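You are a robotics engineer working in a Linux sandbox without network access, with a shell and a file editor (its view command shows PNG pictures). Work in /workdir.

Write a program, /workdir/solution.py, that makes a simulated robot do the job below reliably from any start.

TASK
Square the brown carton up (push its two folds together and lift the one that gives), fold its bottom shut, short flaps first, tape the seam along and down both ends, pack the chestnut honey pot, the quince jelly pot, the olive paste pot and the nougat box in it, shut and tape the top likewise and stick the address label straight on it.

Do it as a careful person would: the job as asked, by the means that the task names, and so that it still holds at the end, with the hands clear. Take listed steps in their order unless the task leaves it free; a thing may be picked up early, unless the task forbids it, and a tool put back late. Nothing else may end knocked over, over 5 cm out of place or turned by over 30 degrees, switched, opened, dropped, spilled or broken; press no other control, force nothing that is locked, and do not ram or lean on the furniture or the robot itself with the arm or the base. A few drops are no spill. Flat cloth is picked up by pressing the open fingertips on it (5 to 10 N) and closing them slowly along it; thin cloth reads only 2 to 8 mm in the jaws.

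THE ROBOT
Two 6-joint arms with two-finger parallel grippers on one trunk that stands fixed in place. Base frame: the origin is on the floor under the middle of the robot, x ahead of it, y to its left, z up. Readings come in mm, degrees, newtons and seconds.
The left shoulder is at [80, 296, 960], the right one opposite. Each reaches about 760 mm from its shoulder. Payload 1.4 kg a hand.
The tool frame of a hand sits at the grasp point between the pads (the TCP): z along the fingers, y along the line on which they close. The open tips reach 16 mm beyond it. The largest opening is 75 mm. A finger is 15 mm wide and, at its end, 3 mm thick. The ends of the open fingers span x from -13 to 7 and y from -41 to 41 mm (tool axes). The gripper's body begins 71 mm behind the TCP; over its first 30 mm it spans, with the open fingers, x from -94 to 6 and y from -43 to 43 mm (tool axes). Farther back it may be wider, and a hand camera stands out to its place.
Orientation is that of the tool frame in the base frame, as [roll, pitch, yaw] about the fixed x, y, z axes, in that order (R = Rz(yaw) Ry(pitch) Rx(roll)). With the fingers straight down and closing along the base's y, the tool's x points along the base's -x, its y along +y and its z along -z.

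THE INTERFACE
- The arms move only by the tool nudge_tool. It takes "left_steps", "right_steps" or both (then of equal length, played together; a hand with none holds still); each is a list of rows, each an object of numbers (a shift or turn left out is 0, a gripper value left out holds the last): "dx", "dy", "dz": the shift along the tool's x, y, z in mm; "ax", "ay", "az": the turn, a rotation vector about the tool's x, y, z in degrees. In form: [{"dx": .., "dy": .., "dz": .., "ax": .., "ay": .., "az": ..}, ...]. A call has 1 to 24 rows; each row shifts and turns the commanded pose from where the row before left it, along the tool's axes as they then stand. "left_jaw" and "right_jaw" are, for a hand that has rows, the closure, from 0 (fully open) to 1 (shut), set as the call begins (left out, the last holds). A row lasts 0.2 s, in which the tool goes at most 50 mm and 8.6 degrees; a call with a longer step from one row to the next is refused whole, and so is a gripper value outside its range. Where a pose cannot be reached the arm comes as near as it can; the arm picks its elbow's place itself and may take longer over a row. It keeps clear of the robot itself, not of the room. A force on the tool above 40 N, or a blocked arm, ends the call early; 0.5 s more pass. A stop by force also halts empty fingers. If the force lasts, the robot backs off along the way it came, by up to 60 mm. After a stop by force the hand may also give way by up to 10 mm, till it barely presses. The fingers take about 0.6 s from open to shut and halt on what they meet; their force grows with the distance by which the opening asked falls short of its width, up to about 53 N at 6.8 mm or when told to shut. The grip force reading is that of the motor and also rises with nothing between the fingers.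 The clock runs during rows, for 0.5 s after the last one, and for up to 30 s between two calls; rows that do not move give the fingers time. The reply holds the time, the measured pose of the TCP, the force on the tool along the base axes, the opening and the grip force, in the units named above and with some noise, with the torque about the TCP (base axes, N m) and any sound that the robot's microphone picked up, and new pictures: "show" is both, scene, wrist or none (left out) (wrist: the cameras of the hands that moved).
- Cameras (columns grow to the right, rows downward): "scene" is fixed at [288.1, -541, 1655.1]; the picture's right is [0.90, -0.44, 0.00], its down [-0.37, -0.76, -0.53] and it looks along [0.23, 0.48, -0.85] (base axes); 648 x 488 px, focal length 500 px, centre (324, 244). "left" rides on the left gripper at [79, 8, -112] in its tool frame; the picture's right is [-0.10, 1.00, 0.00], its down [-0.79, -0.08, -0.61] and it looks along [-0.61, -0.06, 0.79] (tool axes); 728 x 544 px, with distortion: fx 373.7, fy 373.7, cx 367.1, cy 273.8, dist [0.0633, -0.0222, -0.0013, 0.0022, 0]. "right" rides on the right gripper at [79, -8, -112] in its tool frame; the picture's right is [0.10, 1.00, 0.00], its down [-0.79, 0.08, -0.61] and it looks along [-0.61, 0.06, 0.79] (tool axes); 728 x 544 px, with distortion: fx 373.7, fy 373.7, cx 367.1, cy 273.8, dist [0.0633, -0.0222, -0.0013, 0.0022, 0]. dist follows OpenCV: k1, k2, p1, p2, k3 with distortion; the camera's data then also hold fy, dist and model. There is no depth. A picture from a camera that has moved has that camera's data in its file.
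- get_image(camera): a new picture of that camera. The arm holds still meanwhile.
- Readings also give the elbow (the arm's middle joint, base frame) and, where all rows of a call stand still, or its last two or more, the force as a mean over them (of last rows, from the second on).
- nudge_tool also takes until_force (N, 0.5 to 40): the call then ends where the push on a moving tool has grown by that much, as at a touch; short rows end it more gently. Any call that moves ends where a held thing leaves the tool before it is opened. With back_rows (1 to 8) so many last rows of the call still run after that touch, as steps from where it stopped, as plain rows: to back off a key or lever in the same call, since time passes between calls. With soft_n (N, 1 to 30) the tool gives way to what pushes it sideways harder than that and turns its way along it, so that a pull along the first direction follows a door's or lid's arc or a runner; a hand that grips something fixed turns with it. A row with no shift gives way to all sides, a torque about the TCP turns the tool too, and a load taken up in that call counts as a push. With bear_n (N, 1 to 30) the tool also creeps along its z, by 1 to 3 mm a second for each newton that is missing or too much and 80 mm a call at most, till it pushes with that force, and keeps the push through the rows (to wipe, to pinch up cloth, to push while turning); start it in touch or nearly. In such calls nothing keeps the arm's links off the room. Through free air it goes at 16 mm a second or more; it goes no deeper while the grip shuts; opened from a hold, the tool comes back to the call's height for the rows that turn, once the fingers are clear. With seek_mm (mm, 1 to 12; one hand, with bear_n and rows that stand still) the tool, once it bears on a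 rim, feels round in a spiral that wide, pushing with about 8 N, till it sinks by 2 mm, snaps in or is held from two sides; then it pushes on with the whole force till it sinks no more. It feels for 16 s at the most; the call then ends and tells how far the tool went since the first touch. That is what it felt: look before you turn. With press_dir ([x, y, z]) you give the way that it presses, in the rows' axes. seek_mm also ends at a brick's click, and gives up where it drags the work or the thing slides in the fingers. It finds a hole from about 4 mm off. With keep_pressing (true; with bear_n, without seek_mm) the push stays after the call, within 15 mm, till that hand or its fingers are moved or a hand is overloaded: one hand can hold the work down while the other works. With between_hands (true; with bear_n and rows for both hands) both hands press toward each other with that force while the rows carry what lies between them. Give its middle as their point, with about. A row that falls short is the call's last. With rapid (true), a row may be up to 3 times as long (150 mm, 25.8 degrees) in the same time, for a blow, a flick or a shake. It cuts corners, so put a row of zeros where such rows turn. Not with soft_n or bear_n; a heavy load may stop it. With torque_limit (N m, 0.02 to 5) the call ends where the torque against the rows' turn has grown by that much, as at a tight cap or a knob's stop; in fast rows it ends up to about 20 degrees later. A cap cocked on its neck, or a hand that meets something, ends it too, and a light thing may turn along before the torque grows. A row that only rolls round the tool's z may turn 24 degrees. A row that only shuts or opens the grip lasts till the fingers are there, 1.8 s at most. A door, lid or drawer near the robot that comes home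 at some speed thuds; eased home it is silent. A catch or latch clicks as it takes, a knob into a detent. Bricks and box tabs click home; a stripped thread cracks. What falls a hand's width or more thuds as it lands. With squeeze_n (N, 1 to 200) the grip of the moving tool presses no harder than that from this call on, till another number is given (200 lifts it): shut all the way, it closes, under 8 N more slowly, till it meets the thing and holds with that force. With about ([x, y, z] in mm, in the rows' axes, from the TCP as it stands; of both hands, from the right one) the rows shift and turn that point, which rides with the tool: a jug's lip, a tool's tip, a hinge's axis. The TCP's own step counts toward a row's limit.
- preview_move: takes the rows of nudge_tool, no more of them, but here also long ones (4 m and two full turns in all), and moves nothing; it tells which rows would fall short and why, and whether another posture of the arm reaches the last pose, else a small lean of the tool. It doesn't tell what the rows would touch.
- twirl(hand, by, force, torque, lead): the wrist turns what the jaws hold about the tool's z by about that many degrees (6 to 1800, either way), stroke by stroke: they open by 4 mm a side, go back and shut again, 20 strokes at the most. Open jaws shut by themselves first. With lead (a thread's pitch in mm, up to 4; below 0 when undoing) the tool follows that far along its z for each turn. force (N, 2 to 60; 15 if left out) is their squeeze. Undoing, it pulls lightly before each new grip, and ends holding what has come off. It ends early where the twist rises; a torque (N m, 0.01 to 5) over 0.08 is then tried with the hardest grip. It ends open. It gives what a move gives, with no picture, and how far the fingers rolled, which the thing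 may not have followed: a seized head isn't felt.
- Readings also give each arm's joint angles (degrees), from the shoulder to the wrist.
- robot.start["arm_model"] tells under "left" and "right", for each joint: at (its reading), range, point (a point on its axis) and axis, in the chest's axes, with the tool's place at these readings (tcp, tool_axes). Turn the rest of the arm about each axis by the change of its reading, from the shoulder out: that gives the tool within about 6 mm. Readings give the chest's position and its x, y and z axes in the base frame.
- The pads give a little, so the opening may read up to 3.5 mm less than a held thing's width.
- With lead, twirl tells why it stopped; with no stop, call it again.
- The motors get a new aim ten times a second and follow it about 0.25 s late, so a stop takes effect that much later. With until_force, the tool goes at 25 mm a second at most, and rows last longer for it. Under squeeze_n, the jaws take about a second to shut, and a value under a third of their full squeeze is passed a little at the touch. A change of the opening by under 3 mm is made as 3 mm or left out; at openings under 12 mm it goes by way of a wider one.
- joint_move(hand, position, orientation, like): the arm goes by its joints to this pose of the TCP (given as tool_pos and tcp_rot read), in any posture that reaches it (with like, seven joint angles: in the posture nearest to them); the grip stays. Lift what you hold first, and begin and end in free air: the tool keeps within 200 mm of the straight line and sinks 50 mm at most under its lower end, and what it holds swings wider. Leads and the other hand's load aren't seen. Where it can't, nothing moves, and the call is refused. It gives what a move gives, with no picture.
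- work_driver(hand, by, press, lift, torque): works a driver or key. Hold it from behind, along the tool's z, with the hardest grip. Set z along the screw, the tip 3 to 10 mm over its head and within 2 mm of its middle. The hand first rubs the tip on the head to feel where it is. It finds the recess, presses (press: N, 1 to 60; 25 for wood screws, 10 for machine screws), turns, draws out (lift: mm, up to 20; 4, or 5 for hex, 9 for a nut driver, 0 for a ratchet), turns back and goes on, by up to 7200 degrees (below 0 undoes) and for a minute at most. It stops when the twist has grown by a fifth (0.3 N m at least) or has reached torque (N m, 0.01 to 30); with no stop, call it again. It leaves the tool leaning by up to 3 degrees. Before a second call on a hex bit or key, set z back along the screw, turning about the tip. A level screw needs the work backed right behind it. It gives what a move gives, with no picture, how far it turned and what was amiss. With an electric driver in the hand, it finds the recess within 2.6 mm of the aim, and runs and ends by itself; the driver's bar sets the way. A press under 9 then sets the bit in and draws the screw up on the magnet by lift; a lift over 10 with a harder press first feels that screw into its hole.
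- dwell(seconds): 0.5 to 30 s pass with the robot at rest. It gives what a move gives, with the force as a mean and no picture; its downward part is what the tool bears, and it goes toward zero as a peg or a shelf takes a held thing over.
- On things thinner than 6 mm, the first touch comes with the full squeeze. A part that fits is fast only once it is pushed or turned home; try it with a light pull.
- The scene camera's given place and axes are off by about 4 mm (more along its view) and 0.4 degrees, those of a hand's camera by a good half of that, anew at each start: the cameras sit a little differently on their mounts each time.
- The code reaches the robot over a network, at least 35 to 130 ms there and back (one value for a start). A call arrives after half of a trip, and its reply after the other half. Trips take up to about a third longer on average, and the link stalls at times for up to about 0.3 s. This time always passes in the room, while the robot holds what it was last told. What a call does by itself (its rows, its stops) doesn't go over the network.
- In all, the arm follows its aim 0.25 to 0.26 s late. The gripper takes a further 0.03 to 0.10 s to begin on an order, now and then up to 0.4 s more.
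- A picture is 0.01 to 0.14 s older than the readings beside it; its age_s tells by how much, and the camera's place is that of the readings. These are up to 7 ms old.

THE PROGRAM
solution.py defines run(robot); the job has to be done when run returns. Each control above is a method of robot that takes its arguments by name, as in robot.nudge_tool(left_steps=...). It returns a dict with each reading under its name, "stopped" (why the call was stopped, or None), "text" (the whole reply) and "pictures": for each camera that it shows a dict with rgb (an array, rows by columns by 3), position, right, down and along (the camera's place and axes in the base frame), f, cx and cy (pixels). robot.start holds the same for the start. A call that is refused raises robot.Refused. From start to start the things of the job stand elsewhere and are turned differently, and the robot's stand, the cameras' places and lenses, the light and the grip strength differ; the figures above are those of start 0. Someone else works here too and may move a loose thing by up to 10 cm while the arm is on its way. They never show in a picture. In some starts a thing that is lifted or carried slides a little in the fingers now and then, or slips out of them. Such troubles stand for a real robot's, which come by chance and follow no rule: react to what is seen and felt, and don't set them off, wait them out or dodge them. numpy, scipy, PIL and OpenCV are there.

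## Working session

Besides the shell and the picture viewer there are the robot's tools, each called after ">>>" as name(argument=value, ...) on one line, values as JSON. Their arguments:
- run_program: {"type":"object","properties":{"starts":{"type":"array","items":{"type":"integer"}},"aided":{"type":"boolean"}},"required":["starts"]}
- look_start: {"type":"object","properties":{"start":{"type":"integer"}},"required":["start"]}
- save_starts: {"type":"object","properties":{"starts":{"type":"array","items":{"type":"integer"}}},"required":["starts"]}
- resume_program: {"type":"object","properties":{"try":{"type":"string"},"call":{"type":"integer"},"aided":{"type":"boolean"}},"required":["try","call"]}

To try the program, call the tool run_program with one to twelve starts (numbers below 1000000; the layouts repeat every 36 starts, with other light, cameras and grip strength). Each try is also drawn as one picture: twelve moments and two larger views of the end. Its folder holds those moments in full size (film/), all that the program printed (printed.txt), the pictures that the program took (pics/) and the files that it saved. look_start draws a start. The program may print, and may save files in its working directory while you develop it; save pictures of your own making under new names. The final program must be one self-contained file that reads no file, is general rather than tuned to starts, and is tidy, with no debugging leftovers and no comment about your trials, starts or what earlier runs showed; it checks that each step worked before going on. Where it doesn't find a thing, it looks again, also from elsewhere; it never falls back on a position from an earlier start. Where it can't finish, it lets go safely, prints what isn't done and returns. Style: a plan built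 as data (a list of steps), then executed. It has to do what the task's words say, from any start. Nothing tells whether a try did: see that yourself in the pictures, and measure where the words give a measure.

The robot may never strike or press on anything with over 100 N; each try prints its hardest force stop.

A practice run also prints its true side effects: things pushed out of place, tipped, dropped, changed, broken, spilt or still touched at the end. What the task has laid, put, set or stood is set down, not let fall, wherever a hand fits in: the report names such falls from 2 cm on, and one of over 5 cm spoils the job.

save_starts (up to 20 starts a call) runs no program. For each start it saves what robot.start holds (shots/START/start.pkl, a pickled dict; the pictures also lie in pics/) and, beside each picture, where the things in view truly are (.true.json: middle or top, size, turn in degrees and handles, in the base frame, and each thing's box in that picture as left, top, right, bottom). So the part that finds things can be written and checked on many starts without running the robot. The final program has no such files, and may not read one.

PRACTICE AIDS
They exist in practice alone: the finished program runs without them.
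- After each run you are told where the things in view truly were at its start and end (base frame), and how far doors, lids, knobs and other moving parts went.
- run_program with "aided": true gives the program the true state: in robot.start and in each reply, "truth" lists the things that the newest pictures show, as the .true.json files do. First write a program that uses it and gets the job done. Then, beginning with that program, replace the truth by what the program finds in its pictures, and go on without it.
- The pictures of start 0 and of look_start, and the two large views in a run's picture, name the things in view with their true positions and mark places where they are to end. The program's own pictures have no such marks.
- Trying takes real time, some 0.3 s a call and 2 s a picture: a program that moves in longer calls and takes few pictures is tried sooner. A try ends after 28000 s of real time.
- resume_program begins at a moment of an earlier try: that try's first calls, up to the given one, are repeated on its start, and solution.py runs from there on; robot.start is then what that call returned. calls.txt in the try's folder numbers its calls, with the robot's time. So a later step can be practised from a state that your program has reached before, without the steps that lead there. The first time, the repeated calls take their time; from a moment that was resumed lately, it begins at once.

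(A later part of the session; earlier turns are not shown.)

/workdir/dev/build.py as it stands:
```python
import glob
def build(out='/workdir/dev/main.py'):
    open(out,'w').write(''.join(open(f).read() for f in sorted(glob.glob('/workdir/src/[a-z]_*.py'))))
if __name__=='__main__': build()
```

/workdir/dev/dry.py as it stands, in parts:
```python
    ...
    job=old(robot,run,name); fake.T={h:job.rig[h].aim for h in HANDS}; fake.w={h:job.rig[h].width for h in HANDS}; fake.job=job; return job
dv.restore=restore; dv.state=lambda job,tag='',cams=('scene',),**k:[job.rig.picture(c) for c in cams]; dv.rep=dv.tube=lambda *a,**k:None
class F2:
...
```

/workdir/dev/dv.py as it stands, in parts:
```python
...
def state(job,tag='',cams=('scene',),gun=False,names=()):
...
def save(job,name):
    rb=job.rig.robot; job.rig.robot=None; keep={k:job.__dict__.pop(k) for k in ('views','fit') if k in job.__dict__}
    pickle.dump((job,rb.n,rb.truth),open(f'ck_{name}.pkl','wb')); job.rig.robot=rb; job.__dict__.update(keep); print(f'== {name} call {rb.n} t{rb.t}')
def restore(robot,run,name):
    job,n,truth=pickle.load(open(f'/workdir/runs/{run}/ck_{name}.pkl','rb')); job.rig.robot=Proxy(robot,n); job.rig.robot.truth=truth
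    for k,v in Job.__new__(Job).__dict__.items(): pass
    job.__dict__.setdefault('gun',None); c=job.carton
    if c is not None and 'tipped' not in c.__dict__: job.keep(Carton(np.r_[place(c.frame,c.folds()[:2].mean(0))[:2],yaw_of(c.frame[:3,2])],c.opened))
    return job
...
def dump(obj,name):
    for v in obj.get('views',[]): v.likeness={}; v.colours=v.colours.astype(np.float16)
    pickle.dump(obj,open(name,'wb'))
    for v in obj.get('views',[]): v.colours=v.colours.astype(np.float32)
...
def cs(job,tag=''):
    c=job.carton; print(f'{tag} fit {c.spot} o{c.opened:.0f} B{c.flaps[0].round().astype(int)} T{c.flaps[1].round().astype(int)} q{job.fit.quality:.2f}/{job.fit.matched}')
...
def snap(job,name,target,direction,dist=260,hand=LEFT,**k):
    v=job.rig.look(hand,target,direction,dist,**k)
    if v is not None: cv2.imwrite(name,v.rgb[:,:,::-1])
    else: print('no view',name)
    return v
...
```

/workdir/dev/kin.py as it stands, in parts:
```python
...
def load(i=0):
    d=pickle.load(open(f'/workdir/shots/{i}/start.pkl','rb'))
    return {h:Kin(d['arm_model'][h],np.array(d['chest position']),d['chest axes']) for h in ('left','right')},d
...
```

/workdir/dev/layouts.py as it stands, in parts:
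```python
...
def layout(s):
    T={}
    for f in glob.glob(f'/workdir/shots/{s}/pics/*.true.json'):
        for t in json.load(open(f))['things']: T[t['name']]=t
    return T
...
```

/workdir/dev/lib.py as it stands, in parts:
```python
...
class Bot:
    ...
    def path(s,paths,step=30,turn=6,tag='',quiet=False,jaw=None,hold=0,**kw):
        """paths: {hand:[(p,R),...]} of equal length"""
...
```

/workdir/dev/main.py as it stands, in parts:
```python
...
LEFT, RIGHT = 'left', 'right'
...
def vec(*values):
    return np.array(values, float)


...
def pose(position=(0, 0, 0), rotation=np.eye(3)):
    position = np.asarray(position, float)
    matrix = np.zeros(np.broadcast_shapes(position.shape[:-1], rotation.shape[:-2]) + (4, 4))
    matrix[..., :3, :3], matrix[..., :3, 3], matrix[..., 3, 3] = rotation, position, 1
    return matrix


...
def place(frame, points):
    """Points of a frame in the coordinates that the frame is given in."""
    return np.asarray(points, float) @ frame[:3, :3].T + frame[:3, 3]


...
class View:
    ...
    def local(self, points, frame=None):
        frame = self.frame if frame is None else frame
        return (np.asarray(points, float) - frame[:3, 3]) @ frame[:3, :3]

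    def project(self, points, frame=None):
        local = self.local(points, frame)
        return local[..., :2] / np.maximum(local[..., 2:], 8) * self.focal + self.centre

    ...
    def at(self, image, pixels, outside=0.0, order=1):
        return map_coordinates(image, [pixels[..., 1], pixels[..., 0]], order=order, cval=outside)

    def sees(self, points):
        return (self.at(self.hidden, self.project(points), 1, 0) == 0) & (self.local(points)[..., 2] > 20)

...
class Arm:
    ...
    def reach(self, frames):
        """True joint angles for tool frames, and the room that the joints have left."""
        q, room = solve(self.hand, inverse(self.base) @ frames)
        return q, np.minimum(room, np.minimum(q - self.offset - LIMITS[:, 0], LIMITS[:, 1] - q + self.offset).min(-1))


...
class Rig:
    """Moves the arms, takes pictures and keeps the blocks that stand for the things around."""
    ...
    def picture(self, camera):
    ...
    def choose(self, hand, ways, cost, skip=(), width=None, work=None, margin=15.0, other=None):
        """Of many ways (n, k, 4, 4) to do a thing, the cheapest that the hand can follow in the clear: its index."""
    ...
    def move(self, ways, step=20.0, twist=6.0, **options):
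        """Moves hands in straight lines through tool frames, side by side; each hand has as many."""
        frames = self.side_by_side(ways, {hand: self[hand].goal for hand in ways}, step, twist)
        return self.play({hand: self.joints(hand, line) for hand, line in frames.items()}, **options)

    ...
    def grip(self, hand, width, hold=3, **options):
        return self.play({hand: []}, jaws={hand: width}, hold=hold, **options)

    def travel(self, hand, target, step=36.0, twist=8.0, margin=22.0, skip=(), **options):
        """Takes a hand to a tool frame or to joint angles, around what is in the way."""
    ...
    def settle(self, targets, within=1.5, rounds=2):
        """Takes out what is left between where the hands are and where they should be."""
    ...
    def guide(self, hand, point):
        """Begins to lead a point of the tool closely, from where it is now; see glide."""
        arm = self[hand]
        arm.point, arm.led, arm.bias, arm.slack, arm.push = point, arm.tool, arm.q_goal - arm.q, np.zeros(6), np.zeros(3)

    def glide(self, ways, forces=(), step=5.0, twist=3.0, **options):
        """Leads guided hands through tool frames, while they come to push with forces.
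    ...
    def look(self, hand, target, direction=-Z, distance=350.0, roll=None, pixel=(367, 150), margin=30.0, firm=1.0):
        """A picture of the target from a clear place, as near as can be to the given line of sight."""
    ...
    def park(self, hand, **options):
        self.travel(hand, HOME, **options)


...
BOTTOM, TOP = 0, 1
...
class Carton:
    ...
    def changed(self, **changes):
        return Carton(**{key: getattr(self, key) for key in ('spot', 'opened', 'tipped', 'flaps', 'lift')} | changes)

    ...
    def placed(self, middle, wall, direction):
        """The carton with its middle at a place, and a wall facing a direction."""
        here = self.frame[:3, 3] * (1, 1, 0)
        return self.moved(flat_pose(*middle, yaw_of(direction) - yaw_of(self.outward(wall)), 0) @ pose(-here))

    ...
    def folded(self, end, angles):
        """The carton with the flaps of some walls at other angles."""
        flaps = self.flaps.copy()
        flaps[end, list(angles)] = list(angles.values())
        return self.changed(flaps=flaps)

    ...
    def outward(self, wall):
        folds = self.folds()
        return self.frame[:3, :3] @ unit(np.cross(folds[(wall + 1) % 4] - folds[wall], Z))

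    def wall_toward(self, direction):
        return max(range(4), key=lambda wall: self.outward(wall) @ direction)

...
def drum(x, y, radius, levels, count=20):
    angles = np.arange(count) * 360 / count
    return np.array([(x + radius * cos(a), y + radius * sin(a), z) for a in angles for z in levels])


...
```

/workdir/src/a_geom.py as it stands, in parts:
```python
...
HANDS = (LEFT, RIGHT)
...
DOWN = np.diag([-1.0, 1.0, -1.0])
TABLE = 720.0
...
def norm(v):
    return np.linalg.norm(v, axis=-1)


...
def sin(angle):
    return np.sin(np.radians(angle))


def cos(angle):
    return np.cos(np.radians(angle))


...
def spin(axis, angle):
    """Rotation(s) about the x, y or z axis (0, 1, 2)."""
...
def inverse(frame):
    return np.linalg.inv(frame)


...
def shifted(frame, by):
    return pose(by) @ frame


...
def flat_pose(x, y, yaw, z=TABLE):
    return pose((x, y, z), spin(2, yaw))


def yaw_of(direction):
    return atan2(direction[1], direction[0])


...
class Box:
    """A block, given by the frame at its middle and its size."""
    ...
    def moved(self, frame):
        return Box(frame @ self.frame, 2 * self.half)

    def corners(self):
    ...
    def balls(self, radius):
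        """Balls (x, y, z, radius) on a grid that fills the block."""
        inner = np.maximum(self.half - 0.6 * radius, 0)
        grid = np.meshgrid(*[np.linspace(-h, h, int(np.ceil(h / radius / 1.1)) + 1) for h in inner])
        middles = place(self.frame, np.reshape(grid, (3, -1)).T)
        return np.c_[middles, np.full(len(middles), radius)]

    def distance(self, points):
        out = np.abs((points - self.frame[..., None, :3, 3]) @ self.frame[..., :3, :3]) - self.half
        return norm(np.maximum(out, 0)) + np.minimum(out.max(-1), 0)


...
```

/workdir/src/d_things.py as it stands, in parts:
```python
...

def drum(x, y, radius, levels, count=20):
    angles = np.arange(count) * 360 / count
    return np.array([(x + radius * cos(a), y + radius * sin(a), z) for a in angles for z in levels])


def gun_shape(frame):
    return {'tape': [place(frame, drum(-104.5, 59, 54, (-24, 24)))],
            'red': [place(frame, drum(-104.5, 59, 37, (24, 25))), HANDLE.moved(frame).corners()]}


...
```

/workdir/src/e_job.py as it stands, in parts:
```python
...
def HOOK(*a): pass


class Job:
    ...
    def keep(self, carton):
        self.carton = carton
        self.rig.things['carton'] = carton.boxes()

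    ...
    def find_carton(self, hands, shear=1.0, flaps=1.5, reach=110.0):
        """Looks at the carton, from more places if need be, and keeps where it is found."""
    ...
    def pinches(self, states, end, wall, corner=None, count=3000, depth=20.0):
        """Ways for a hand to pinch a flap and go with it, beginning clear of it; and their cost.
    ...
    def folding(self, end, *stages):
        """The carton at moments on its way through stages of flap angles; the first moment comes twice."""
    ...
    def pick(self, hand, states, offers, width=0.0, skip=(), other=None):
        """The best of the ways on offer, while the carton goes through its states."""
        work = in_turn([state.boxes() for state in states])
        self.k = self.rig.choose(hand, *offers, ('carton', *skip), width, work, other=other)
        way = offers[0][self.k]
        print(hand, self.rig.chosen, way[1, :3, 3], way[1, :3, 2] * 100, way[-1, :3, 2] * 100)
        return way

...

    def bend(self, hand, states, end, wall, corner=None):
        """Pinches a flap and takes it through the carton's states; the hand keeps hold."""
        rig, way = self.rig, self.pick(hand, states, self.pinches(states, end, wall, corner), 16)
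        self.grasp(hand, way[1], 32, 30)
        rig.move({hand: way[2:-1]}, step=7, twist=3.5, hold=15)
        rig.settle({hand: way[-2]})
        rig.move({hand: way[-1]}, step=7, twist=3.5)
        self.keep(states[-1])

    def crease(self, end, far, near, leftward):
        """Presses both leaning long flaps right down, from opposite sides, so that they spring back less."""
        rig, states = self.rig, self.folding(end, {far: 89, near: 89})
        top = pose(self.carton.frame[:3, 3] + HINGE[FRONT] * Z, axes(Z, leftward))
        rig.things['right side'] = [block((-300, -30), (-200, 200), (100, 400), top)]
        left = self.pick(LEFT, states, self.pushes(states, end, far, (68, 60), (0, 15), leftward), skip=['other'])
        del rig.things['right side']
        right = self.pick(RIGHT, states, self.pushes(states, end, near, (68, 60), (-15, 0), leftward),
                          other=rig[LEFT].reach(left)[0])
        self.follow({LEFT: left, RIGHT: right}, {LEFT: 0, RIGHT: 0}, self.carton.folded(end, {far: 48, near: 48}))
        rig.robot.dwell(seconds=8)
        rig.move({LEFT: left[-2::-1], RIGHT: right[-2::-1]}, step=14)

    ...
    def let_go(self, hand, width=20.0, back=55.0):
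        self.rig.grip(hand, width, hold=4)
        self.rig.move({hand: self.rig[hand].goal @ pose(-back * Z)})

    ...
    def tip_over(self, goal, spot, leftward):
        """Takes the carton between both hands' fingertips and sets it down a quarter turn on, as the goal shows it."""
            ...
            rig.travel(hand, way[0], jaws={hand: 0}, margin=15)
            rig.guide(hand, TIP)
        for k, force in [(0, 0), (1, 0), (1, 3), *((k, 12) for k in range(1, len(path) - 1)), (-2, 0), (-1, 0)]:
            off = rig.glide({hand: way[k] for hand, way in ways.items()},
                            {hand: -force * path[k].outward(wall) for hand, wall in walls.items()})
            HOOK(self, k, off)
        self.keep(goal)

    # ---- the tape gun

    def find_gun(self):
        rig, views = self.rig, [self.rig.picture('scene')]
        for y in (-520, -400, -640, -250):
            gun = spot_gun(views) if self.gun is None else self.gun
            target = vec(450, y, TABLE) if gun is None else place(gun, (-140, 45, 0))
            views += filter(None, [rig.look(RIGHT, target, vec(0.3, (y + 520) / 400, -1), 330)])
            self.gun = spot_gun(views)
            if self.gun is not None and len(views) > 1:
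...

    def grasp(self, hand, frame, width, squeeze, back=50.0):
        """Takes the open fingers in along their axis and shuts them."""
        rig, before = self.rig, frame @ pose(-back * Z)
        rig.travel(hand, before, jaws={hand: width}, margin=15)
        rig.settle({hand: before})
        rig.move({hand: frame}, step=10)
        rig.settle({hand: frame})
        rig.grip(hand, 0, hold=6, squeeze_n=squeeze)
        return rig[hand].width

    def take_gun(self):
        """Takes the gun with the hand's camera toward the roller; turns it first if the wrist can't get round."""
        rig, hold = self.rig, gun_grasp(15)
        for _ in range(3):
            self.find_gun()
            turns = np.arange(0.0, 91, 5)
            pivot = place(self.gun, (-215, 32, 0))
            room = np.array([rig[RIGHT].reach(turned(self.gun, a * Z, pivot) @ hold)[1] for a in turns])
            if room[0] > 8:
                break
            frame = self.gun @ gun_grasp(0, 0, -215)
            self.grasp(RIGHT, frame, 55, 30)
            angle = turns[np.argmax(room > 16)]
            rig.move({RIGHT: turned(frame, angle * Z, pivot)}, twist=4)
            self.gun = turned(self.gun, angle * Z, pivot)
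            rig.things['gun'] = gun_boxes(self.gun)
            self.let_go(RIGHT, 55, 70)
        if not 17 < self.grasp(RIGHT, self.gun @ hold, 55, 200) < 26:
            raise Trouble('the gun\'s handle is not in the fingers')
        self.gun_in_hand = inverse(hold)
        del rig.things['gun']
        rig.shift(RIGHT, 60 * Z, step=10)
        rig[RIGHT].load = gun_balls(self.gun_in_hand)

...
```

```bash
cd /workdir && cat > solution.py <<'E'
import sys; sys.path.insert(0,'/workdir/dev')
from dv import *
def run(robot):
    job=restore(robot,'067_start5','upright'); rig=job.rig
    rig.park(RIGHT); vs=[]
    for t,d,dist in (((420,230,760),(0.3,0,-1),380),((420,230,760),(1,0,-1),380),((580,120,795),(1,-.3,-1),260),((580,120,795),(1,.2,-.45),260)):
        vs.append(rig.look(LEFT,vec(*t),vec(*d),dist))
    cv2.imwrite('a.png',np.vstack([np.hstack([v.rgb[:,:,::-1] for v in vs[i:i+2]]) for i in (0,2)])); dump({'views':vs},'v.pkl')
    for n,t in rig.robot.truth.items():
        if 'label' in n or 'pot' in n or 'noug' in n: print({k:v for k,v in t.items() if k!='box'})
E
python dev/dry.py | tail -1
```

```text
DRY OK 0.3
```

>>> resume_program(try="067_start5", call=458, aided=true)

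```text
start 5: the program ran to its end; ended at 747 s after 9 calls; force stops 0; side effects: none; picture: runs/068_start5/film.png
truly, at the start (base frame, mm): brown carton middle [368.0, -72.0, 722.0], turned -85.0 degrees; chestnut honey pot middle [424.0, 147.0, 753.0], turned -100.0 degrees; brown carton inside top [324.0, -76.0, 803.0], turned -85.0 degrees; quince jelly pot middle [435.0, 317.0, 753.0], turned -91.0 degrees; olive paste pot middle [496.0, 233.0, 753.0], turned 62.0 degrees; nougat box middle [328.0, 273.0, 755.0], turned -130.0 degrees; address label middle [591.0, 113.0, 795.0], turned -116.0 degrees; brown carton left bottom flap middle [279.0, -49.0, 728.0], turned to 0.0 degrees (shut 90.0, open 0.0); brown carton front bottom flap middle [277.0, -79.0, 722.0], turned to 0.0 degrees (shut 90.0, open 0.0); brown carton left wall middle [366.0, -42.0, 728.0], turned to 2.0 degrees (shut 90.0, open 0.0); brown carton left top flap middle [453.0, -35.0, 728.0], turned to 0.0 degrees (shut 90.0, open 0.0); brown carton back bottom flap middle [290.0, -239.0, 731.0], turned to 0.0 degrees (shut 90.0, open 0.0); brown carton front top flap middle [459.0, -65.0, 722.0], turned to 0.0 degrees (shut 90.0, open 0.0); brown carton back wall middle [381.0, -232.0, 731.0], turned to 178.0 degrees (shut 90.0, open 0.0); brown carton right bottom flap middle [296.0, -269.0, 725.0], turned to -0.0 degrees (shut 90.0, open 0.0); brown carton right wall middle [383.0, -262.0, 725.0], turned to 2.0 degrees (shut 90.0, open 0.0)
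truly, at the end (base frame, mm): brown carton middle [354.0, -162.0, 772.0], turned 120.0 degrees; chestnut honey pot middle [423.0, 150.0, 753.0], turned -101.0 degrees; quince jelly pot middle [435.0, 317.0, 753.0], turned -91.0 degrees; olive paste pot middle [496.0, 233.0, 753.0], turned 62.0 degrees; nougat box middle [328.0, 273.0, 755.0], turned -130.0 degrees; address label middle [601.0, 128.0, 795.0], turned -119.0 degrees; brown carton right top flap middle [369.0, -24.0, 860.0], turned to 0.6 degrees (shut 90.0, open 0.0); brown carton back top flap middle [499.0, -79.0, 864.0], turned to -4.0 degrees (shut 90.0, open 0.0); label feeder middle [623.0, 116.0, 757.0], turned -119.0 degrees; brown carton right wall middle [369.0, -24.0, 772.0], turned to 89.9 degrees (shut 90.0, open 0.0); brown carton back wall middle [496.0, -80.0, 772.0], turned to 90.1 degrees (shut 90.0, open 0.0); brown carton right bottom flap middle [390.0, -59.0, 726.0], turned to 89.8 degrees (shut 90.0, open 0.0); brown carton back bottom flap middle [461.0, -100.0, 722.0], turned to 90.1 degrees (shut 90.0, open 0.0); brown carton front top flap middle [355.0, -161.0, 864.0], turned to 1.0 degrees (shut 90.0, open 0.0); brown carton left top flap middle [478.0, -212.0, 859.0], turned to 8.8 degrees (shut 90.0, open 0.0); brown carton left wall middle [481.0, -218.0, 772.0], turned to 89.9 degrees (shut 90.0, open 0.0)
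truly, parts that move: brown carton left bottom flap turns from 90 (shut) to 0 (open) degrees: 0 at the start, 0 to 89.9 on the way, 89.8 at the end; brown carton front bottom flap turns from 90 (shut) to 0 (open) degrees: 0 at the start, 0 to 90.2 on the way, 90.1 at the end; brown carton left wall turns from 90 (shut) to 0 (open) degrees: 2 at the start, 2 to 89.9 on the way, 89.9 at the end; brown carton left top flap turns from 90 (shut) to 0 (open) degrees: 0 at the start, 0 to 8.8 on the way, 8.8 at the end; brown carton back bottom flap turns from 90 (shut) to 0 (open) degrees: 0 at the start, 0 to 90.2 on the way, 90.1 at the end; brown carton front top flap turns from 90 (shut) to 0 (open) degrees: 0 at the start, 0 to 1 on the way, 1 at the end; brown carton back wall turns from 90 (shut) to 0 (open) degrees: 178 at the start, 90.1 to 178 on the way, 90.1 at the end; brown carton right bottom flap turns from 90 (shut) to 0 (open) degrees: -0 at the start, -0 to 89.9 on the way, 89.8 at the end
{'name': 'chestnut honey pot', 'centre': [423.0, 150.0, 753.0], 'size': [52.0, 52.0, 66.0], 'yaw': -101.0, 'tilt': 0, 'foot_top_z': [720.0, 786.0]}
{'name': 'quince jelly pot', 'centre': [435.0, 317.0, 753.0], 'size': [52.0, 52.0, 66.0], 'yaw': -91.0, 'tilt': 0, 'foot_top_z': [720.0, 786.0]}
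{'name': 'olive paste pot', 'centre': [496.0, 233.0, 753.0], 'size': [52.0, 52.0, 66.0], 'yaw': 62.0, 'tilt': 0, 'foot_top_z': [720.0, 786.0]}
{'name': 'nougat box', 'centre': [328.0, 273.0, 755.0], 'size': [60.0, 40.0, 70.0], 'yaw': -130.0, 'tilt': 0, 'foot_top_z': [720.0, 790.0]}
{'name': 'address label', 'centre': [601.0, 128.0, 795.0], 'size': [76.0, 114.0, 0.0], 'yaw': -119.0, 'tilt': 0, 'foot_top_z': [794.0, 796.0]}
{'name': 'label feeder', 'centre': [623.0, 116.0, 757.0], 'size': [120.0, 118.0, 75.0], 'yaw': -119.0, 'tilt': 0, 'foot_top_z': [720.0, 795.0]}
```

View /workdir/runs/068_start5/a.png

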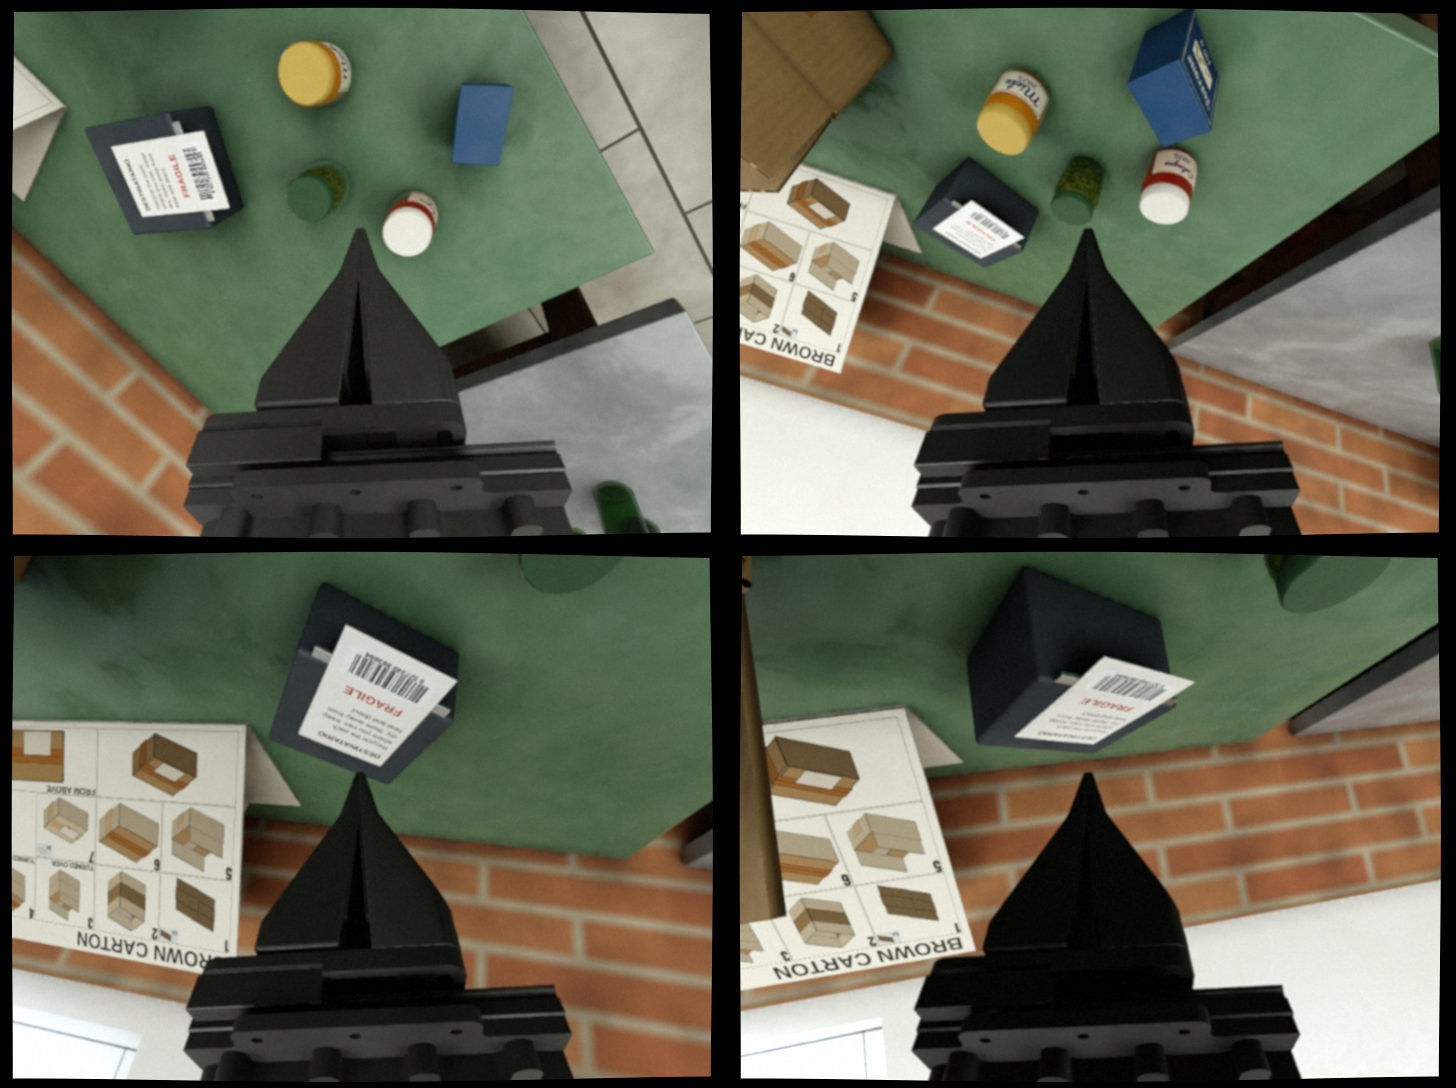

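```bash
cd /workdir && grep -ih "stop#\|left the\|slip" runs/*/printed.txt | cut -c1-170 | sed 's/#[0-9]*//; s/row [0-9]*/row N/; s/at [0-9]* N/at N/' | sort | uniq -c | sort -rn | head; cat runs/062_start5/printed.txt | head -20; head -c 600 runs/062_start5/calls.txt; grep -ih "heard" runs/*/printed.txt | sed 's/#[0-9]*//' | cut -c1-60| sort | uniq -c | sort -rn | head
```

```text
      6   STOP stopped in row N (right hand): the force on the tool passed its limit at N (the readings are from after the
      4   STOP stopped in row N (left hand): the force on the tool passed its limit at N (the readings are from after the 
[22.7 16.8 17.1 35.5 32.1] [44.3 21.2 23.6 74.3 60.6]
[23.5 14.2 43.9] [182.6  60.3   0. ] [-56.5 -27.  -77.9]
 l p[411.8 -29.7 911.1] lag[-23.3  49.6 -63.2] [17.2  5.6  2.7] F[-2.3 -0.4 20.2] w0.0 q[27 30 99 25 59 96]
== pinned call 367 t596.1
(224, 12, 62) [ 14  10 -12] F [-3 -2  0]
(239, -3, 70) [-9 -5  5] F [3 1 0]
(239, -5, 70) [-21  -9   8] F [ 4  1 -1]
(239, -17, 70) [-25  -7  10] F [ 1 -1  2]
(239, -30, 70) [-27  -4   5] F [ 1 -2  3]
(239, -44, 70) [-26  -1   2] F [ 0 -1  2]
(239, -58, 70) [-25  -2   1] F [ 1 -1  2]
down #377 | bB52 fB90 lB90 rB90 C[468, -57, 851] y123 t90 lw90 bT-4 fT2 lT12
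== down call 377 t606.8
(239, -58, 55) [-22  -1  -7] F [ 3  2 -1]
(239, -58, 45) [-22  -1  -3] F [ 3  1 -1]
(239, -58, 35) [-23  -3  -4] F [ 3  1 -1]
(239, -58, 28) [-23  -1  -1] F [2 2 0]
(270, -50, 35) [10 10 -5] F [-4 -2 -2]
off #383 | bB52 fB90 lB90 rB90 C[468, -57, 851] y123 t90 lw90 bT-4 fT2 lT12
away #389 | fB52 lB88 rB88 C[464, 25, 851] y132 t90 lw90 lT12
1 0.8 s joint_move
2 1.6 s joint_move
3 1.7 s get_image
4 1.9 s get_image
5 3.5 s nudge_tool
6 6.7 s nudge_tool
7 6.8 s get_image
8 12.2 s nudge_tool
9 12.3 s get_image
10 16.5 s nudge_tool
11 16.6 s get_image
12 20.3 s nudge_tool
13 20.4 s get_image
14 22.6 s nudge_tool
15 22.7 s get_image
16 26.2 s nudge_tool
17 26.3 s get_image
18 31.8 s nudge_tool
19 33.0 s nudge_tool
20 33.1 s get_image
21 35.4 s nudge_tool
22 35.5 s get_image
23 38.8 s nudge_tool
24 38.8 s get_image
25 43.3 s nudge_tool
26 47.1 s nudge_tool
27 47.2 s get_image
28 49.6 s nudge_tool
29 49.7 s get_image
30 52.8 s nudge_tool     30    heard: rip
      3    heard: rip, rip
      2    heard: snap
```

```bash
cd /workdir && cat > dev/t17.py <<'E'
from dv import *
from layouts import layout
import json
class R:
    Refused=KeyError
    def __init__(s,st): s.start=st
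    def get_image(s,camera): return s.start
ims=[]; rows={}
for s in range(36):
    st=pickle.load(open(f'/workdir/shots/{s}/start.pkl','rb')); rig=Rig(R(st)); T=layout(s)
    for cam in ('scene','left'):
        v=rig.picture(cam)
        for n,t in T.items():
            if 'pot' in n or 'noug' in n:
                c=vec(*t['centre']); top=place(pose(c),drum(0,0,9,[t['size'][2]/2],12)); ring=place(pose(c),drum(0,0,75,[-33],24))
                if v.sees(top).all():
                    g=lambda P:np.array([np.median(v.at(v.colours[...,k],v.project(P))) for k in range(3)])
                    rows.setdefault(n,[]).append(g(top)); 
                    if 'olive' in n:
                        rows.setdefault('table',[]).append(g(ring)); p=v.project(c); r=int(55*v.focal[0]/v.local(c)[2])
                        im=cv2.getRectSubPix(v.rgb,(2*r,2*r),tuple(p.astype(np.float32).tolist())); ims.append(cv2.resize(im,(110,110))[:,:,::-1])
np.set_printoptions(precision=2)
for n,r in rows.items(): print(n,len(r),*np.percentile(r,[3,15,50,85,97],axis=0).T)
ims+=[ims[0]*0]*(-len(ims)%12); cv2.imwrite('/workdir/v/a.png',np.vstack([np.hstack(ims[i:i+12]) for i in range(0,len(ims),12)]))
E
cd dev && python t17.py
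```

```text
chestnut honey pot 55 [0.03 0.09 0.15 0.18 0.2 ] [-0.74 -0.67 -0.63 -0.58 -0.42] [0.07 0.29 0.36 0.45 0.49]
quince jelly pot 53 [-0.23 -0.03  0.    0.03  0.04] [-0.26 -0.07 -0.02  0.02  0.04] [-0.19  0.49  0.6   0.7   0.72]
olive paste pot 40 [-0.44 -0.43 -0.36 -0.29 -0.22] [-0.44 -0.4  -0.35 -0.28 -0.2 ] [-0.54 -0.41 -0.31 -0.21 -0.16]
table 40 [-0.26 -0.25 -0.24 -0.23 -0.04] [-0.3  -0.28 -0.26 -0.24 -0.23] [-0.27 -0.18 -0.08 -0.02  0.06]
nougat box 48 [-0.55 -0.52 -0.45 -0.39 -0.1 ] [0.07 0.3  0.34 0.4  0.43] [-0.96 -0.61 -0.39 -0.29 -0.24]
```

View /workdir/v/a.png

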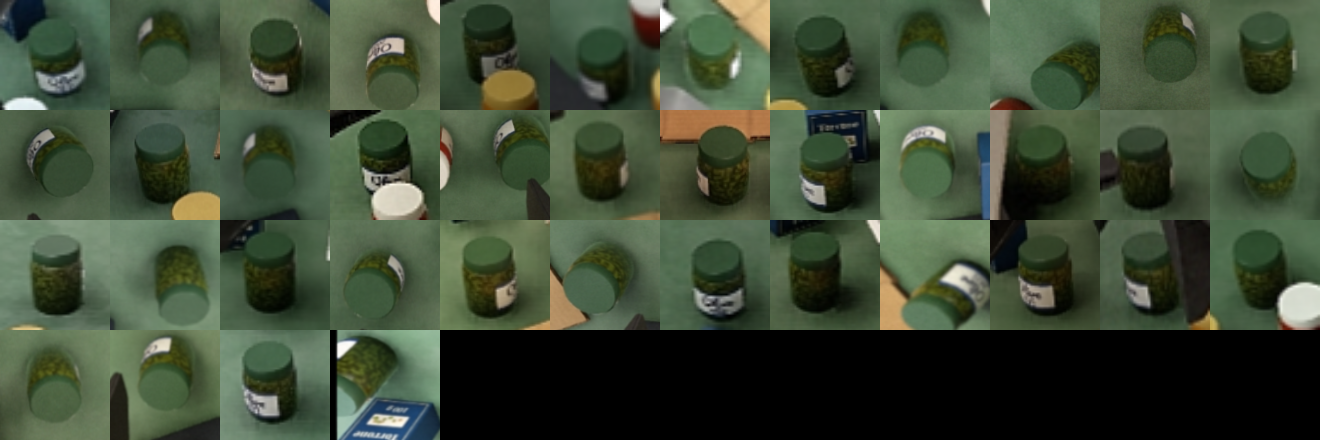

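```bash
cd /workdir && python - <<'E'
s=open('src/a_geom.py').read()
s=s.replace("        return Box(frame @ self.frame, 2 * self.half)\n","        return type(self)(frame @ self.frame, 2 * self.half)\n")
s=s.replace('''        out = np.abs((points - self.frame[..., None, :3, 3]) @ self.frame[..., :3, :3]) - self.half
        return norm(np.maximum(out, 0)) + np.minimum(out.max(-1), 0)
''','''        out = self.beyond((points - self.frame[..., None, :3, 3]) @ self.frame[..., :3, :3])
        return norm(np.maximum(out, 0)) + np.minimum(out.max(-1), 0)

    def beyond(self, local):
        return np.abs(local) - self.half


def drum(x, y, radius, levels, count=20):
    angles = np.arange(count) * 360 / count
    return np.array([(x + radius * cos(a), y + radius * sin(a), z) for a in angles for z in levels])


class Drum(Box):
    """A cylinder about its own z axis."""

    def corners(self):
        return place(self.frame, drum(0, 0, self.half[0], (-self.half[2], self.half[2])))

    def beyond(self, local):
        return np.stack([norm(local[..., :2]), np.abs(local[..., 2])], -1) - self.half[1:]
''')
open('src/a_geom.py','w').write(s)
s=open('src/d_things.py').read()
a=s.index("def drum("); b=s.index("def gun_shape")
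s=s[:a]+s[b:]
s+='''

# ---------------------------------------------------------------- the goods

HONEY, QUINCE, OLIVE, NOUGAT = GOODS = ('chestnut honey pot', 'quince jelly pot', 'olive paste pot', 'nougat box')
SLOTS = {HONEY: (-73, 22), QUINCE: (-28, -22), OLIVE: (17, 22), NOUGAT: (70, -23)}


def good_at(name, x, y, yaw=0.0, floor=TABLE):
    kind, size = (Box, (60, 40, 70)) if name == NOUGAT else (Drum, (52, 52, 66))
    return kind(flat_pose(x, y, yaw, floor + size[2] / 2), size)
'''
open('src/d_things.py','w').write(s)
s=open('src/e_job.py').read()
a=s.index("    def bend(self"); b=s.index("    def crease(")
s=s[:a]+'''    def bend(self, states, end, walls, corner=None):
        """Each hand pinches the flap of its wall and takes it through the carton's states; they keep hold."""
        rig, ways, other = self.rig, {}, None
        for hand, wall in walls.items():
            skip = ['other'] * (other is None and len(walls) > 1)
            ways[hand] = self.pick(hand, states, self.pinches(states, end, wall, corner), 16, skip, other)
            other = rig[hand].reach(ways[hand])[0]
        for hand, way in ways.items():
            self.grasp(hand, way[0], way[1], 32, 30)
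        rig.move({hand: way[2:-1] for hand, way in ways.items()}, step=7, twist=3.5, hold=15)
        rig.settle({hand: way[-2] for hand, way in ways.items()})
        rig.move({hand: way[-1] for hand, way in ways.items()}, step=7, twist=3.5)
        self.keep(states[-1])

'''+s[b:]
s=s.replace('''    def grasp(self, hand, frame, width, squeeze, back=50.0):
        """Takes the open fingers in along their axis and shuts them."""
        rig, before = self.rig, frame @ pose(-back * Z)
''','''    def grasp(self, hand, before, frame, width, squeeze):
        """Takes the open fingers to a frame from one before it, and shuts them."""
        rig = self.rig
''')
s=s.replace("self.grasp(RIGHT, frame, 55, 30)","self.grasp(RIGHT, frame @ pose(-50 * Z), frame, 55, 30)")
s=s.replace("self.grasp(RIGHT, self.gun @ hold, 55, 200)","self.grasp(RIGHT, self.gun @ hold @ pose(-50 * Z), self.gun @ hold, 55, 200)")
s=s.replace("    # ---- the tape gun\n",'''    # ---- the goods

    def carries(self, name, targets, above):
        """Ways for a hand to take a good and to stand it at one of the targets, coming down from above."""
        random, (body,), count = self.rig.random, self.rig.things[name], len(targets)
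        tilt = random.uniform(-42, 42, count)
        grips = pose((body.half[2] - 15) * Z, DOWN @ spin(1, tilt))
        turns = random.choice([0, 180], count) if name == NOUGAT else random.uniform(0, 360, count)
        starts, ends = body.frame @ pose(rotation=spin(2, turns)) @ grips, targets @ grips
        ways = [shifted(starts, 75 * Z), starts] + [shifted(ends, share * above * Z) for share in (1, 0.6, 0.3, 0)]
        return np.stack(ways, 1), grips, 0.15 * np.abs(tilt)

    def carry(self, hand, name, targets, cost, above):
        rig, (body,) = self.rig, self.rig.things[name]
        ways, grips, tilts = self.carries(name, targets, above)
        width = 2 * body.half[1]
        k = rig.choose(hand, ways, cost + tilts, [name], width + 12)
        way = ways[k]
        print(name, rig.chosen, way[1, :3, 2] * 100, way[-1, :3, 2] * 100)
        print(self.grasp(hand, way[0], way[1], width + 20, 10 if name == NOUGAT else 25))
        rig.move({hand: way[0]}, step=12)
        HOOK(self, 'lifted')
        del rig.things[name]
        rig[hand].load = type(body)(inverse(grips[k]), 2 * body.half).balls(16)
        rig.travel(hand, way[2], step=28, twist=7, margin=18)
        rig.guide(hand, 0 * Z)
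        for frame in way[2:]:
            off = rig.glide({hand: frame}, step=12)
        HOOK(self, 'down', off)
        rig[hand].load, rig.things[name] = np.zeros((0, 4)), [type(body)(targets[k], 2 * body.half)]
        rig.grip(hand, width + 12, hold=4)
        rig.glide({hand: way[-2:1:-1]}, step=16)

    def pack(self, name, leftward):
        carton, count = self.carton, 3000
        along = carton.outward(carton.wall_toward(leftward))
        spot = carton.frame[:3, 3] + SLOTS[name] @ np.array([along, np.cross(along, Z)])
        yaws = yaw_of(along) + self.rig.random.choice([0, 180], count) + self.rig.random.uniform(-1, 1, count) * (5 if name == NOUGAT else 25)
        self.carry(LEFT, name, good_at(name, *spot[:2], 0, TABLE + 6).frame @ pose(rotation=spin(2, yaws)), 0, 205)

    # ---- the tape gun
''')
open('src/e_job.py','w').write(s)
E
python dev/build.py
cat >> dev/dv.py <<'E'
def truth_goods(job):
    for n in GOODS:
        t=job.rig.robot.truth[n]; job.rig.things[n]=[good_at(n,t['centre'][0]-4,t['centre'][1]-2,t['yaw'])]
def goods(job,tag='',cams=('scene',)):
    T={}
    for c in cams: job.rig.picture(c); T.update(job.rig.robot.fresh)
    print(tag,*[f"{n[:3]}{[int(v) for v in t['centre']]} t{t['tilt']}" for n,t in T.items() if n in GOODS or n=='brown carton'])
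E
sed -i 's/dv.rep=dv.tube=/dv.rep=dv.goods=dv.tube=/' dev/dry.py
cat > solution.py <<'E'
import sys; sys.path.insert(0,'/workdir/dev')
from dv import *
def hook(job,k,off=None):
    if k=='lifted': print(k,job.rig[LEFT].force,job.rig[LEFT].width)
    if k=='down': print(off[LEFT],job.rig[LEFT].force,job.rig[LEFT].width,end=' '); goods(job,k,(LEFT,))
def run(robot):
    job=restore(robot,'067_start5','side'); rig=job.rig; SEAM=spin(2,122.)@X; FAR=np.cross(SEAM,Z); truth_goods(job)
    c=job.carton; L,R=c.wall_toward(SEAM),c.wall_toward(-SEAM)
    job.tip_over(c.changed(tipped=-90).placed((390,-70),L,SEAM),(-10,32),SEAM)
    job.find_carton([RIGHT],shear=.3,flaps=3); cs(job); save(job,'upright')
    job.bend(job.folding(TOP,{L:-52,R:-52})+[job.carton.folded(TOP,{L:-28,R:-28})],TOP,{LEFT:L,RIGHT:R}); state(job)
    for h in HANDS: job.let_go(h)
    job.find_carton([RIGHT],shear=.3,flaps=4); cs(job); state(job); rig.park(RIGHT); save(job,'splayed'); main.HOOK=hook
    for n in GOODS: job.pack(n,SEAM)
    snap(job,'a.png',job.carton.frame[:3,3],-Z,330); goods(job,'end',(LEFT,)); save(job,'packed')
E
python dev/dry.py | tail -30
```

```text
left [21.5 14.1 19.4] [305.  -35.5 799.7] [ 60.1 -64.6 -47.2] [  9.  -96.6 -24.1]
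right [13.5 15.5 28.8] [ 439.2 -253.5  801.4] [ 16.4  82.8 -53.7] [-25.3  55.5 -79.2]
 fit [ 390.1  -70.2 -148.2] o90 B[90 90 90 90] T[ 0  9 -4  0] q1.00/100
== upright call 451 t0
left [15.   9.2 17.3] [309.1  10.8 880.2] [  -0.6    0.3 -100. ] [ 24.6 -40.  -88.3]
right [14.8  9.2 19.8] [ 395.4 -186.7  879.4] [ 35.7   4.2 -93.3] [  4.1  54.9 -83.5]
 fit [ 390.1  -70.2 -148.2] o90 B[90 90 90 90] T[  0 -28  -4 -28] q1.00/100
== splayed call 470 t0
chestnut honey pot [39.6  3.4 41. ] [ 64.2  14.7 -75.2] [ 47.2 -46.  -75.2]
0.0
lifted [0 0 0] 0.0
[ 0. -0. -0. -0.  0. -0.] [0 0 0] 0.0  WHY left reach 165 of 3000 per pt [1724 1812  296  481  555  615]
  clear per pt [165 163 165 165  47   0]
  gaps [60.9 33.2 65.6 15.5 -0.7 -0.3] z [ 38.4  19.9 -90.2] [ 21.7 -37.4 -90.2] [(-1, 'carton', 8, 'pt', 4, 'ball', 46), (2, 'carton', 11, 'pt', 5, 'ball', 26), (3, 'carton', 0, 'pt', 5, 'ball', 44)]Traceback (most recent call last):
  File "/workdir/dev/dry.py", line 38, in <module>
    import solution; t=time.time(); solution.run(fake); print('DRY OK',round(time.time()-t,1))
                                    ~~~~~~~~~~~~^^^^^^
  File "/workdir/solution.py", line 14, in run
    for n in GOODS: job.pack(n,SEAM)
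                    ~~~~~~~~^^^^^^^^
  File "/workdir/dev/main.py", line 1401, in pack
    self.carry(LEFT, name, good_at(name, *spot[:2], 0, TABLE + 6).frame @ pose(rotation=spin(2, yaws)), 0, 205)
    ~~~~~~~~~~^^^^^^^^^^^^^^^^^^^^^^^^^^^^^^^^^^^^^^^^^^^^^^^^^^^^^^^^^^^^^^^^^^^^^^^^^^^^^^^^^^^^^^^^^^^^^^^^^
  File "/workdir/dev/main.py", line 1379, in carry
    k = rig.choose(hand, ways, cost + tilts, [name], width + 12)
  File "/workdir/dev/dv.py", line 98, in _c
    try: return _choose(s,*a,**k)
                ~~~~~~~^^^^^^^^^^
  File "/workdir/dev/main.py", line 681, in choose
    raise Trouble(f'the {hand} hand has no room at {ways[0, 0, :3, 3].round()}')
main.Trouble: the left hand has no room at [431. 315. 846.]
```

```bash
cd /workdir && python - <<'E'
s=open('src/d_things.py').read()
s=s.replace("SLOTS = {HONEY: (-73, 22), QUINCE: (-28, -22), OLIVE: (17, 22), NOUGAT: (70, -23)}","SLOTS = {HONEY: (-79, 16), QUINCE: (-32, -16), OLIVE: (15, 16), NOUGAT: (76, -21)}")
open('src/d_things.py','w').write(s)
s=open('src/e_job.py').read()
a=s.index("    def carries(self"); b=s.index("    # ---- the tape gun")
s=s[:a]+'''    def carry(self, hand, name, targets, cost, descent):
        """Takes a good and stands it at one of the targets, coming down through the given offsets."""
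        rig, (body,), count = self.rig, self.rig.things[name], len(targets)
        width, tilt = 2 * body.half[1], rig.random.uniform(-45, 45, count)
        grips = pose((body.half[2] - 14) * Z, DOWN @ spin(1, tilt))
        turns = rig.random.choice([0, 180], count) if name == NOUGAT else rig.random.uniform(0, 360, count)
        starts = body.frame @ pose(rotation=spin(2, turns)) @ grips
        ways = np.stack([shifted(starts, 70 * Z), starts] + [shifted(targets @ grips, by) for by in descent], 1)
        k = rig.choose(hand, ways, cost + 0.1 * np.abs(tilt), [name], width + 6)
        way = ways[k]
        print(name, rig.chosen, tilt[k], way[1, :3, 2] * 100, way[-1, :3, 2] * 100)
        print(self.grasp(hand, way[0], way[1], width + 20, 10 if name == NOUGAT else 25))
        rig.move({hand: way[0]}, step=12)
        HOOK(self, 'lifted')
        del rig.things[name]
        rig[hand].load = type(body)(inverse(grips[k]), 2 * body.half).balls(16)
        rig.travel(hand, way[2], step=28, twist=7, margin=18)
        rig.guide(hand, 0 * Z)
        for frame in way[2:]:
            off = rig.glide({hand: frame}, step=12)
        HOOK(self, 'down', off)
        rig[hand].load, rig.things[name] = np.zeros((0, 4)), [type(body)(targets[k], 2 * body.half)]
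        rig.grip(hand, width + 9, hold=4)
        rig.glide({hand: way[-3:1:-1]}, step=16)

    def pack(self, name, leftward):
        random, carton, count = self.rig.random, self.carton, 6000
        along = carton.outward(carton.wall_toward(leftward))
        across, (u, v) = np.cross(along, Z), SLOTS[name]
        spot, slide = carton.frame[:3, 3] + u * along + v * across, along * 16 * (name != NOUGAT)
        yaws = yaw_of(along) + random.choice([0, 180], count) + random.uniform(-1, 1, count) * (6 if name == NOUGAT else 16)
        descent = [(25 - u) * along - v * across + 195 * Z, slide + 100 * Z, slide + 50 * Z, slide + 6 * Z, 0 * Z]
        self.carry(LEFT, name, good_at(name, *spot[:2], 0, TABLE + 6).frame @ pose(rotation=spin(2, yaws)), 0, descent)

'''+s[b:]
open('src/e_job.py','w').write(s)
E
python dev/build.py; python dev/dry.py | tail -22 | grep -v lifted;  sed -i 's/placed((390,-70)/placed((375,-45)/' solution.py; python dev/dry.py | tail -22 | grep -v lifted
```

```text
left [21.5 14.1 19.4] [305.  -35.5 799.7] [ 60.1 -64.6 -47.2] [  9.  -96.6 -24.1]
right [13.5 15.5 28.8] [ 439.2 -253.5  801.4] [ 16.4  82.8 -53.7] [-25.3  55.5 -79.2]
 fit [ 390.1  -70.2 -148.2] o90 B[90 90 90 90] T[ 0  9 -4  0] q1.00/100
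== upright call 451 t0
left [15.   9.2 17.3] [309.1  10.8 880.2] [  -0.6    0.3 -100. ] [ 24.6 -40.  -88.3]
right [14.8  9.2 19.8] [ 395.4 -186.7  879.4] [ 35.7   4.2 -93.3] [  4.1  54.9 -83.5]
 fit [ 390.1  -70.2 -148.2] o90 B[90 90 90 90] T[  0 -28  -4 -28] q1.00/100
== splayed call 470 t0
chestnut honey pot [25.5 11.3 14.8] -37.0078485429458 [-15.  -58.3 -79.9] [ 39.2 -45.7 -79.9]
0.0
[-0. -0.  0. -0. -0. -0.] [0 0 0] 0.0 quince jelly pot [17.3  8.6 21.2] -19.07237603110463 [ -0.9 -32.7 -94.5] [ 17.4 -27.7 -94.5]
0.0
[-0. -0.  0.  0.  0. -0.] [0 0 0] 0.0  WHY left reach 627 of 6000 per pt [2924 3128 1077 1460 1582 1659 1524]
  clear per pt [627 621 627 627 231   0   0]
  gaps [94.8 35.2 70.8 22.2  0.3 -4.1 -4. ] z [ 32.7 -40.4 -85.4] [ 24.1 -46.  -85.4] [(-4, 'carton', 11, 'pt', 5, 'ball', 30), (8, 'carton', 10, 'pt', 6, 'ball', 45), (9, 'carton', 2, 'pt', 6, 'ball', 45)]
left [18.  14.1 21.1] [305.  -35.5 799.7] [ 60.1 -64.6 -47.2] [  9.  -96.6 -24.1]
right [19.3 15.5 27.4] [ 439.2 -253.5  801.4] [ 16.4  82.8 -53.7] [-25.3  55.5 -79.2]
 fit [ 375.1  -45.2 -148.2] o90 B[90 90 90 90] T[ 0  9 -4  0] q1.00/100
== upright call 451 t0
left [16.1  9.2 17.3] [339.3  64.  880.2] [  -0.1    0.6 -100. ] [ 25.1 -39.7 -88.3]
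right [14.9  9.2 18.8] [ 382.8 -160.2  879.4] [ 29.4  -0.2 -95.6] [ -3.   51.7 -85.5]
 fit [ 375.1  -45.2 -148.2] o90 B[90 90 90 90] T[  0 -28  -4 -28] q1.00/100
== splayed call 470 t0
chestnut honey pot [25.7  8.7 23.1] -40.06444296258922 [-14.4 -62.7 -76.5] [ 39.8 -50.6 -76.5]
0.0
[-0. -0.  0.  0. -0. -0.] [0 0 0] 0.0 quince jelly pot [16.1  8.8 20.1] -15.249650780888278 [  9.6 -24.5 -96.5] [ 19.3 -17.8 -96.5]
0.0
[-0. -0.  0. -0. -0. -0.] [0 0 0] 0.0  WHY left reach 715 of 6000 per pt [2924 3128 1208 1640 1799 1914 1766]
  clear per pt [715 703 715 715 331   0  39]
  gaps [55.  35.2 71.3 24.5  0.5 -4.  -4.2] z [  1.9  51.5 -85.7] [ 33.2 -39.3 -85.7] [(-4, 'carton', 11, 'pt', 6, 'ball', 30), (3, 'quince jelly pot', 0, 'pt', 6, 'ball', 34), (11, 'carton', 10, 'pt', 6, 'ball', 47)]Traceback (most recent call last):
  File "/workdir/dev/dry.py", line 38, in <module>
    import solution; t=time.time(); solution.run(fake); print('DRY OK',round(time.time()-t,1))
                                    ~~~~~~~~~~~~^^^^^^
  File "/workdir/solution.py", line 14, in run
    for n in GOODS: job.pack(n,SEAM)
                    ~~~~~~~~^^^^^^^^
  File "/workdir/dev/main.py", line 1397, in pack
    self.carry(LEFT, name, good_at(name, *spot[:2], 0, TABLE + 6).frame @ pose(rotation=spin(2, yaws)), 0, descent)
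    ~~~~~~~~~~^^^^^^^^^^^^^^^^^^^^^^^^^^^^^^^^^^^^^^^^^^^^^^^^^^^^^^^^^^^^^^^^^^^^^^^^^^^^^^^^^^^^^^^^^^^^^^^^^^^^^
  File "/workdir/dev/main.py", line 1373, in carry
    k = rig.choose(hand, ways, cost + 0.1 * np.abs(tilt), [name], width + 6)
  File "/workdir/dev/dv.py", line 98, in _c
    try: return _choose(s,*a,**k)
                ~~~~~~~^^^^^^^^^^
  File "/workdir/dev/main.py", line 681, in choose
    raise Trouble(f'the {hand} hand has no room at {ways[0, 0, :3, 3].round()}')
main.Trouble: the left hand has no room at [492. 231. 842.]
Traceback (most recent call last):
  File "/workdir/dev/dry.py", line 38, in <module>
    import solution; t=time.time(); solution.run(fake); print('DRY OK',round(time.time()-t,1))
                                    ~~~~~~~~~~~~^^^^^^
  File "/workdir/solution.py", line 14, in run
    for n in GOODS: job.pack(n,SEAM)
                    ~~~~~~~~^^^^^^^^
  File "/workdir/dev/main.py", line 1397, in pack
    self.carry(LEFT, name, good_at(name, *spot[:2], 0, TABLE + 6).frame @ pose(rotation=spin(2, yaws)), 0, descent)
    ~~~~~~~~~~^^^^^^^^^^^^^^^^^^^^^^^^^^^^^^^^^^^^^^^^^^^^^^^^^^^^^^^^^^^^^^^^^^^^^^^^^^^^^^^^^^^^^^^^^^^^^^^^^^^^^
  File "/workdir/dev/main.py", line 1373, in carry
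    k = rig.choose(hand, ways, cost + 0.1 * np.abs(tilt), [name], width + 6)
  File "/workdir/dev/dv.py", line 98, in _c
    try: return _choose(s,*a,**k)
                ~~~~~~~^^^^^^^^^^
  File "/workdir/dev/main.py", line 681, in choose
    raise Trouble(f'the {hand} hand has no room at {ways[0, 0, :3, 3].round()}')
main.Trouble: the left hand has no room at [492. 231. 842.]
```

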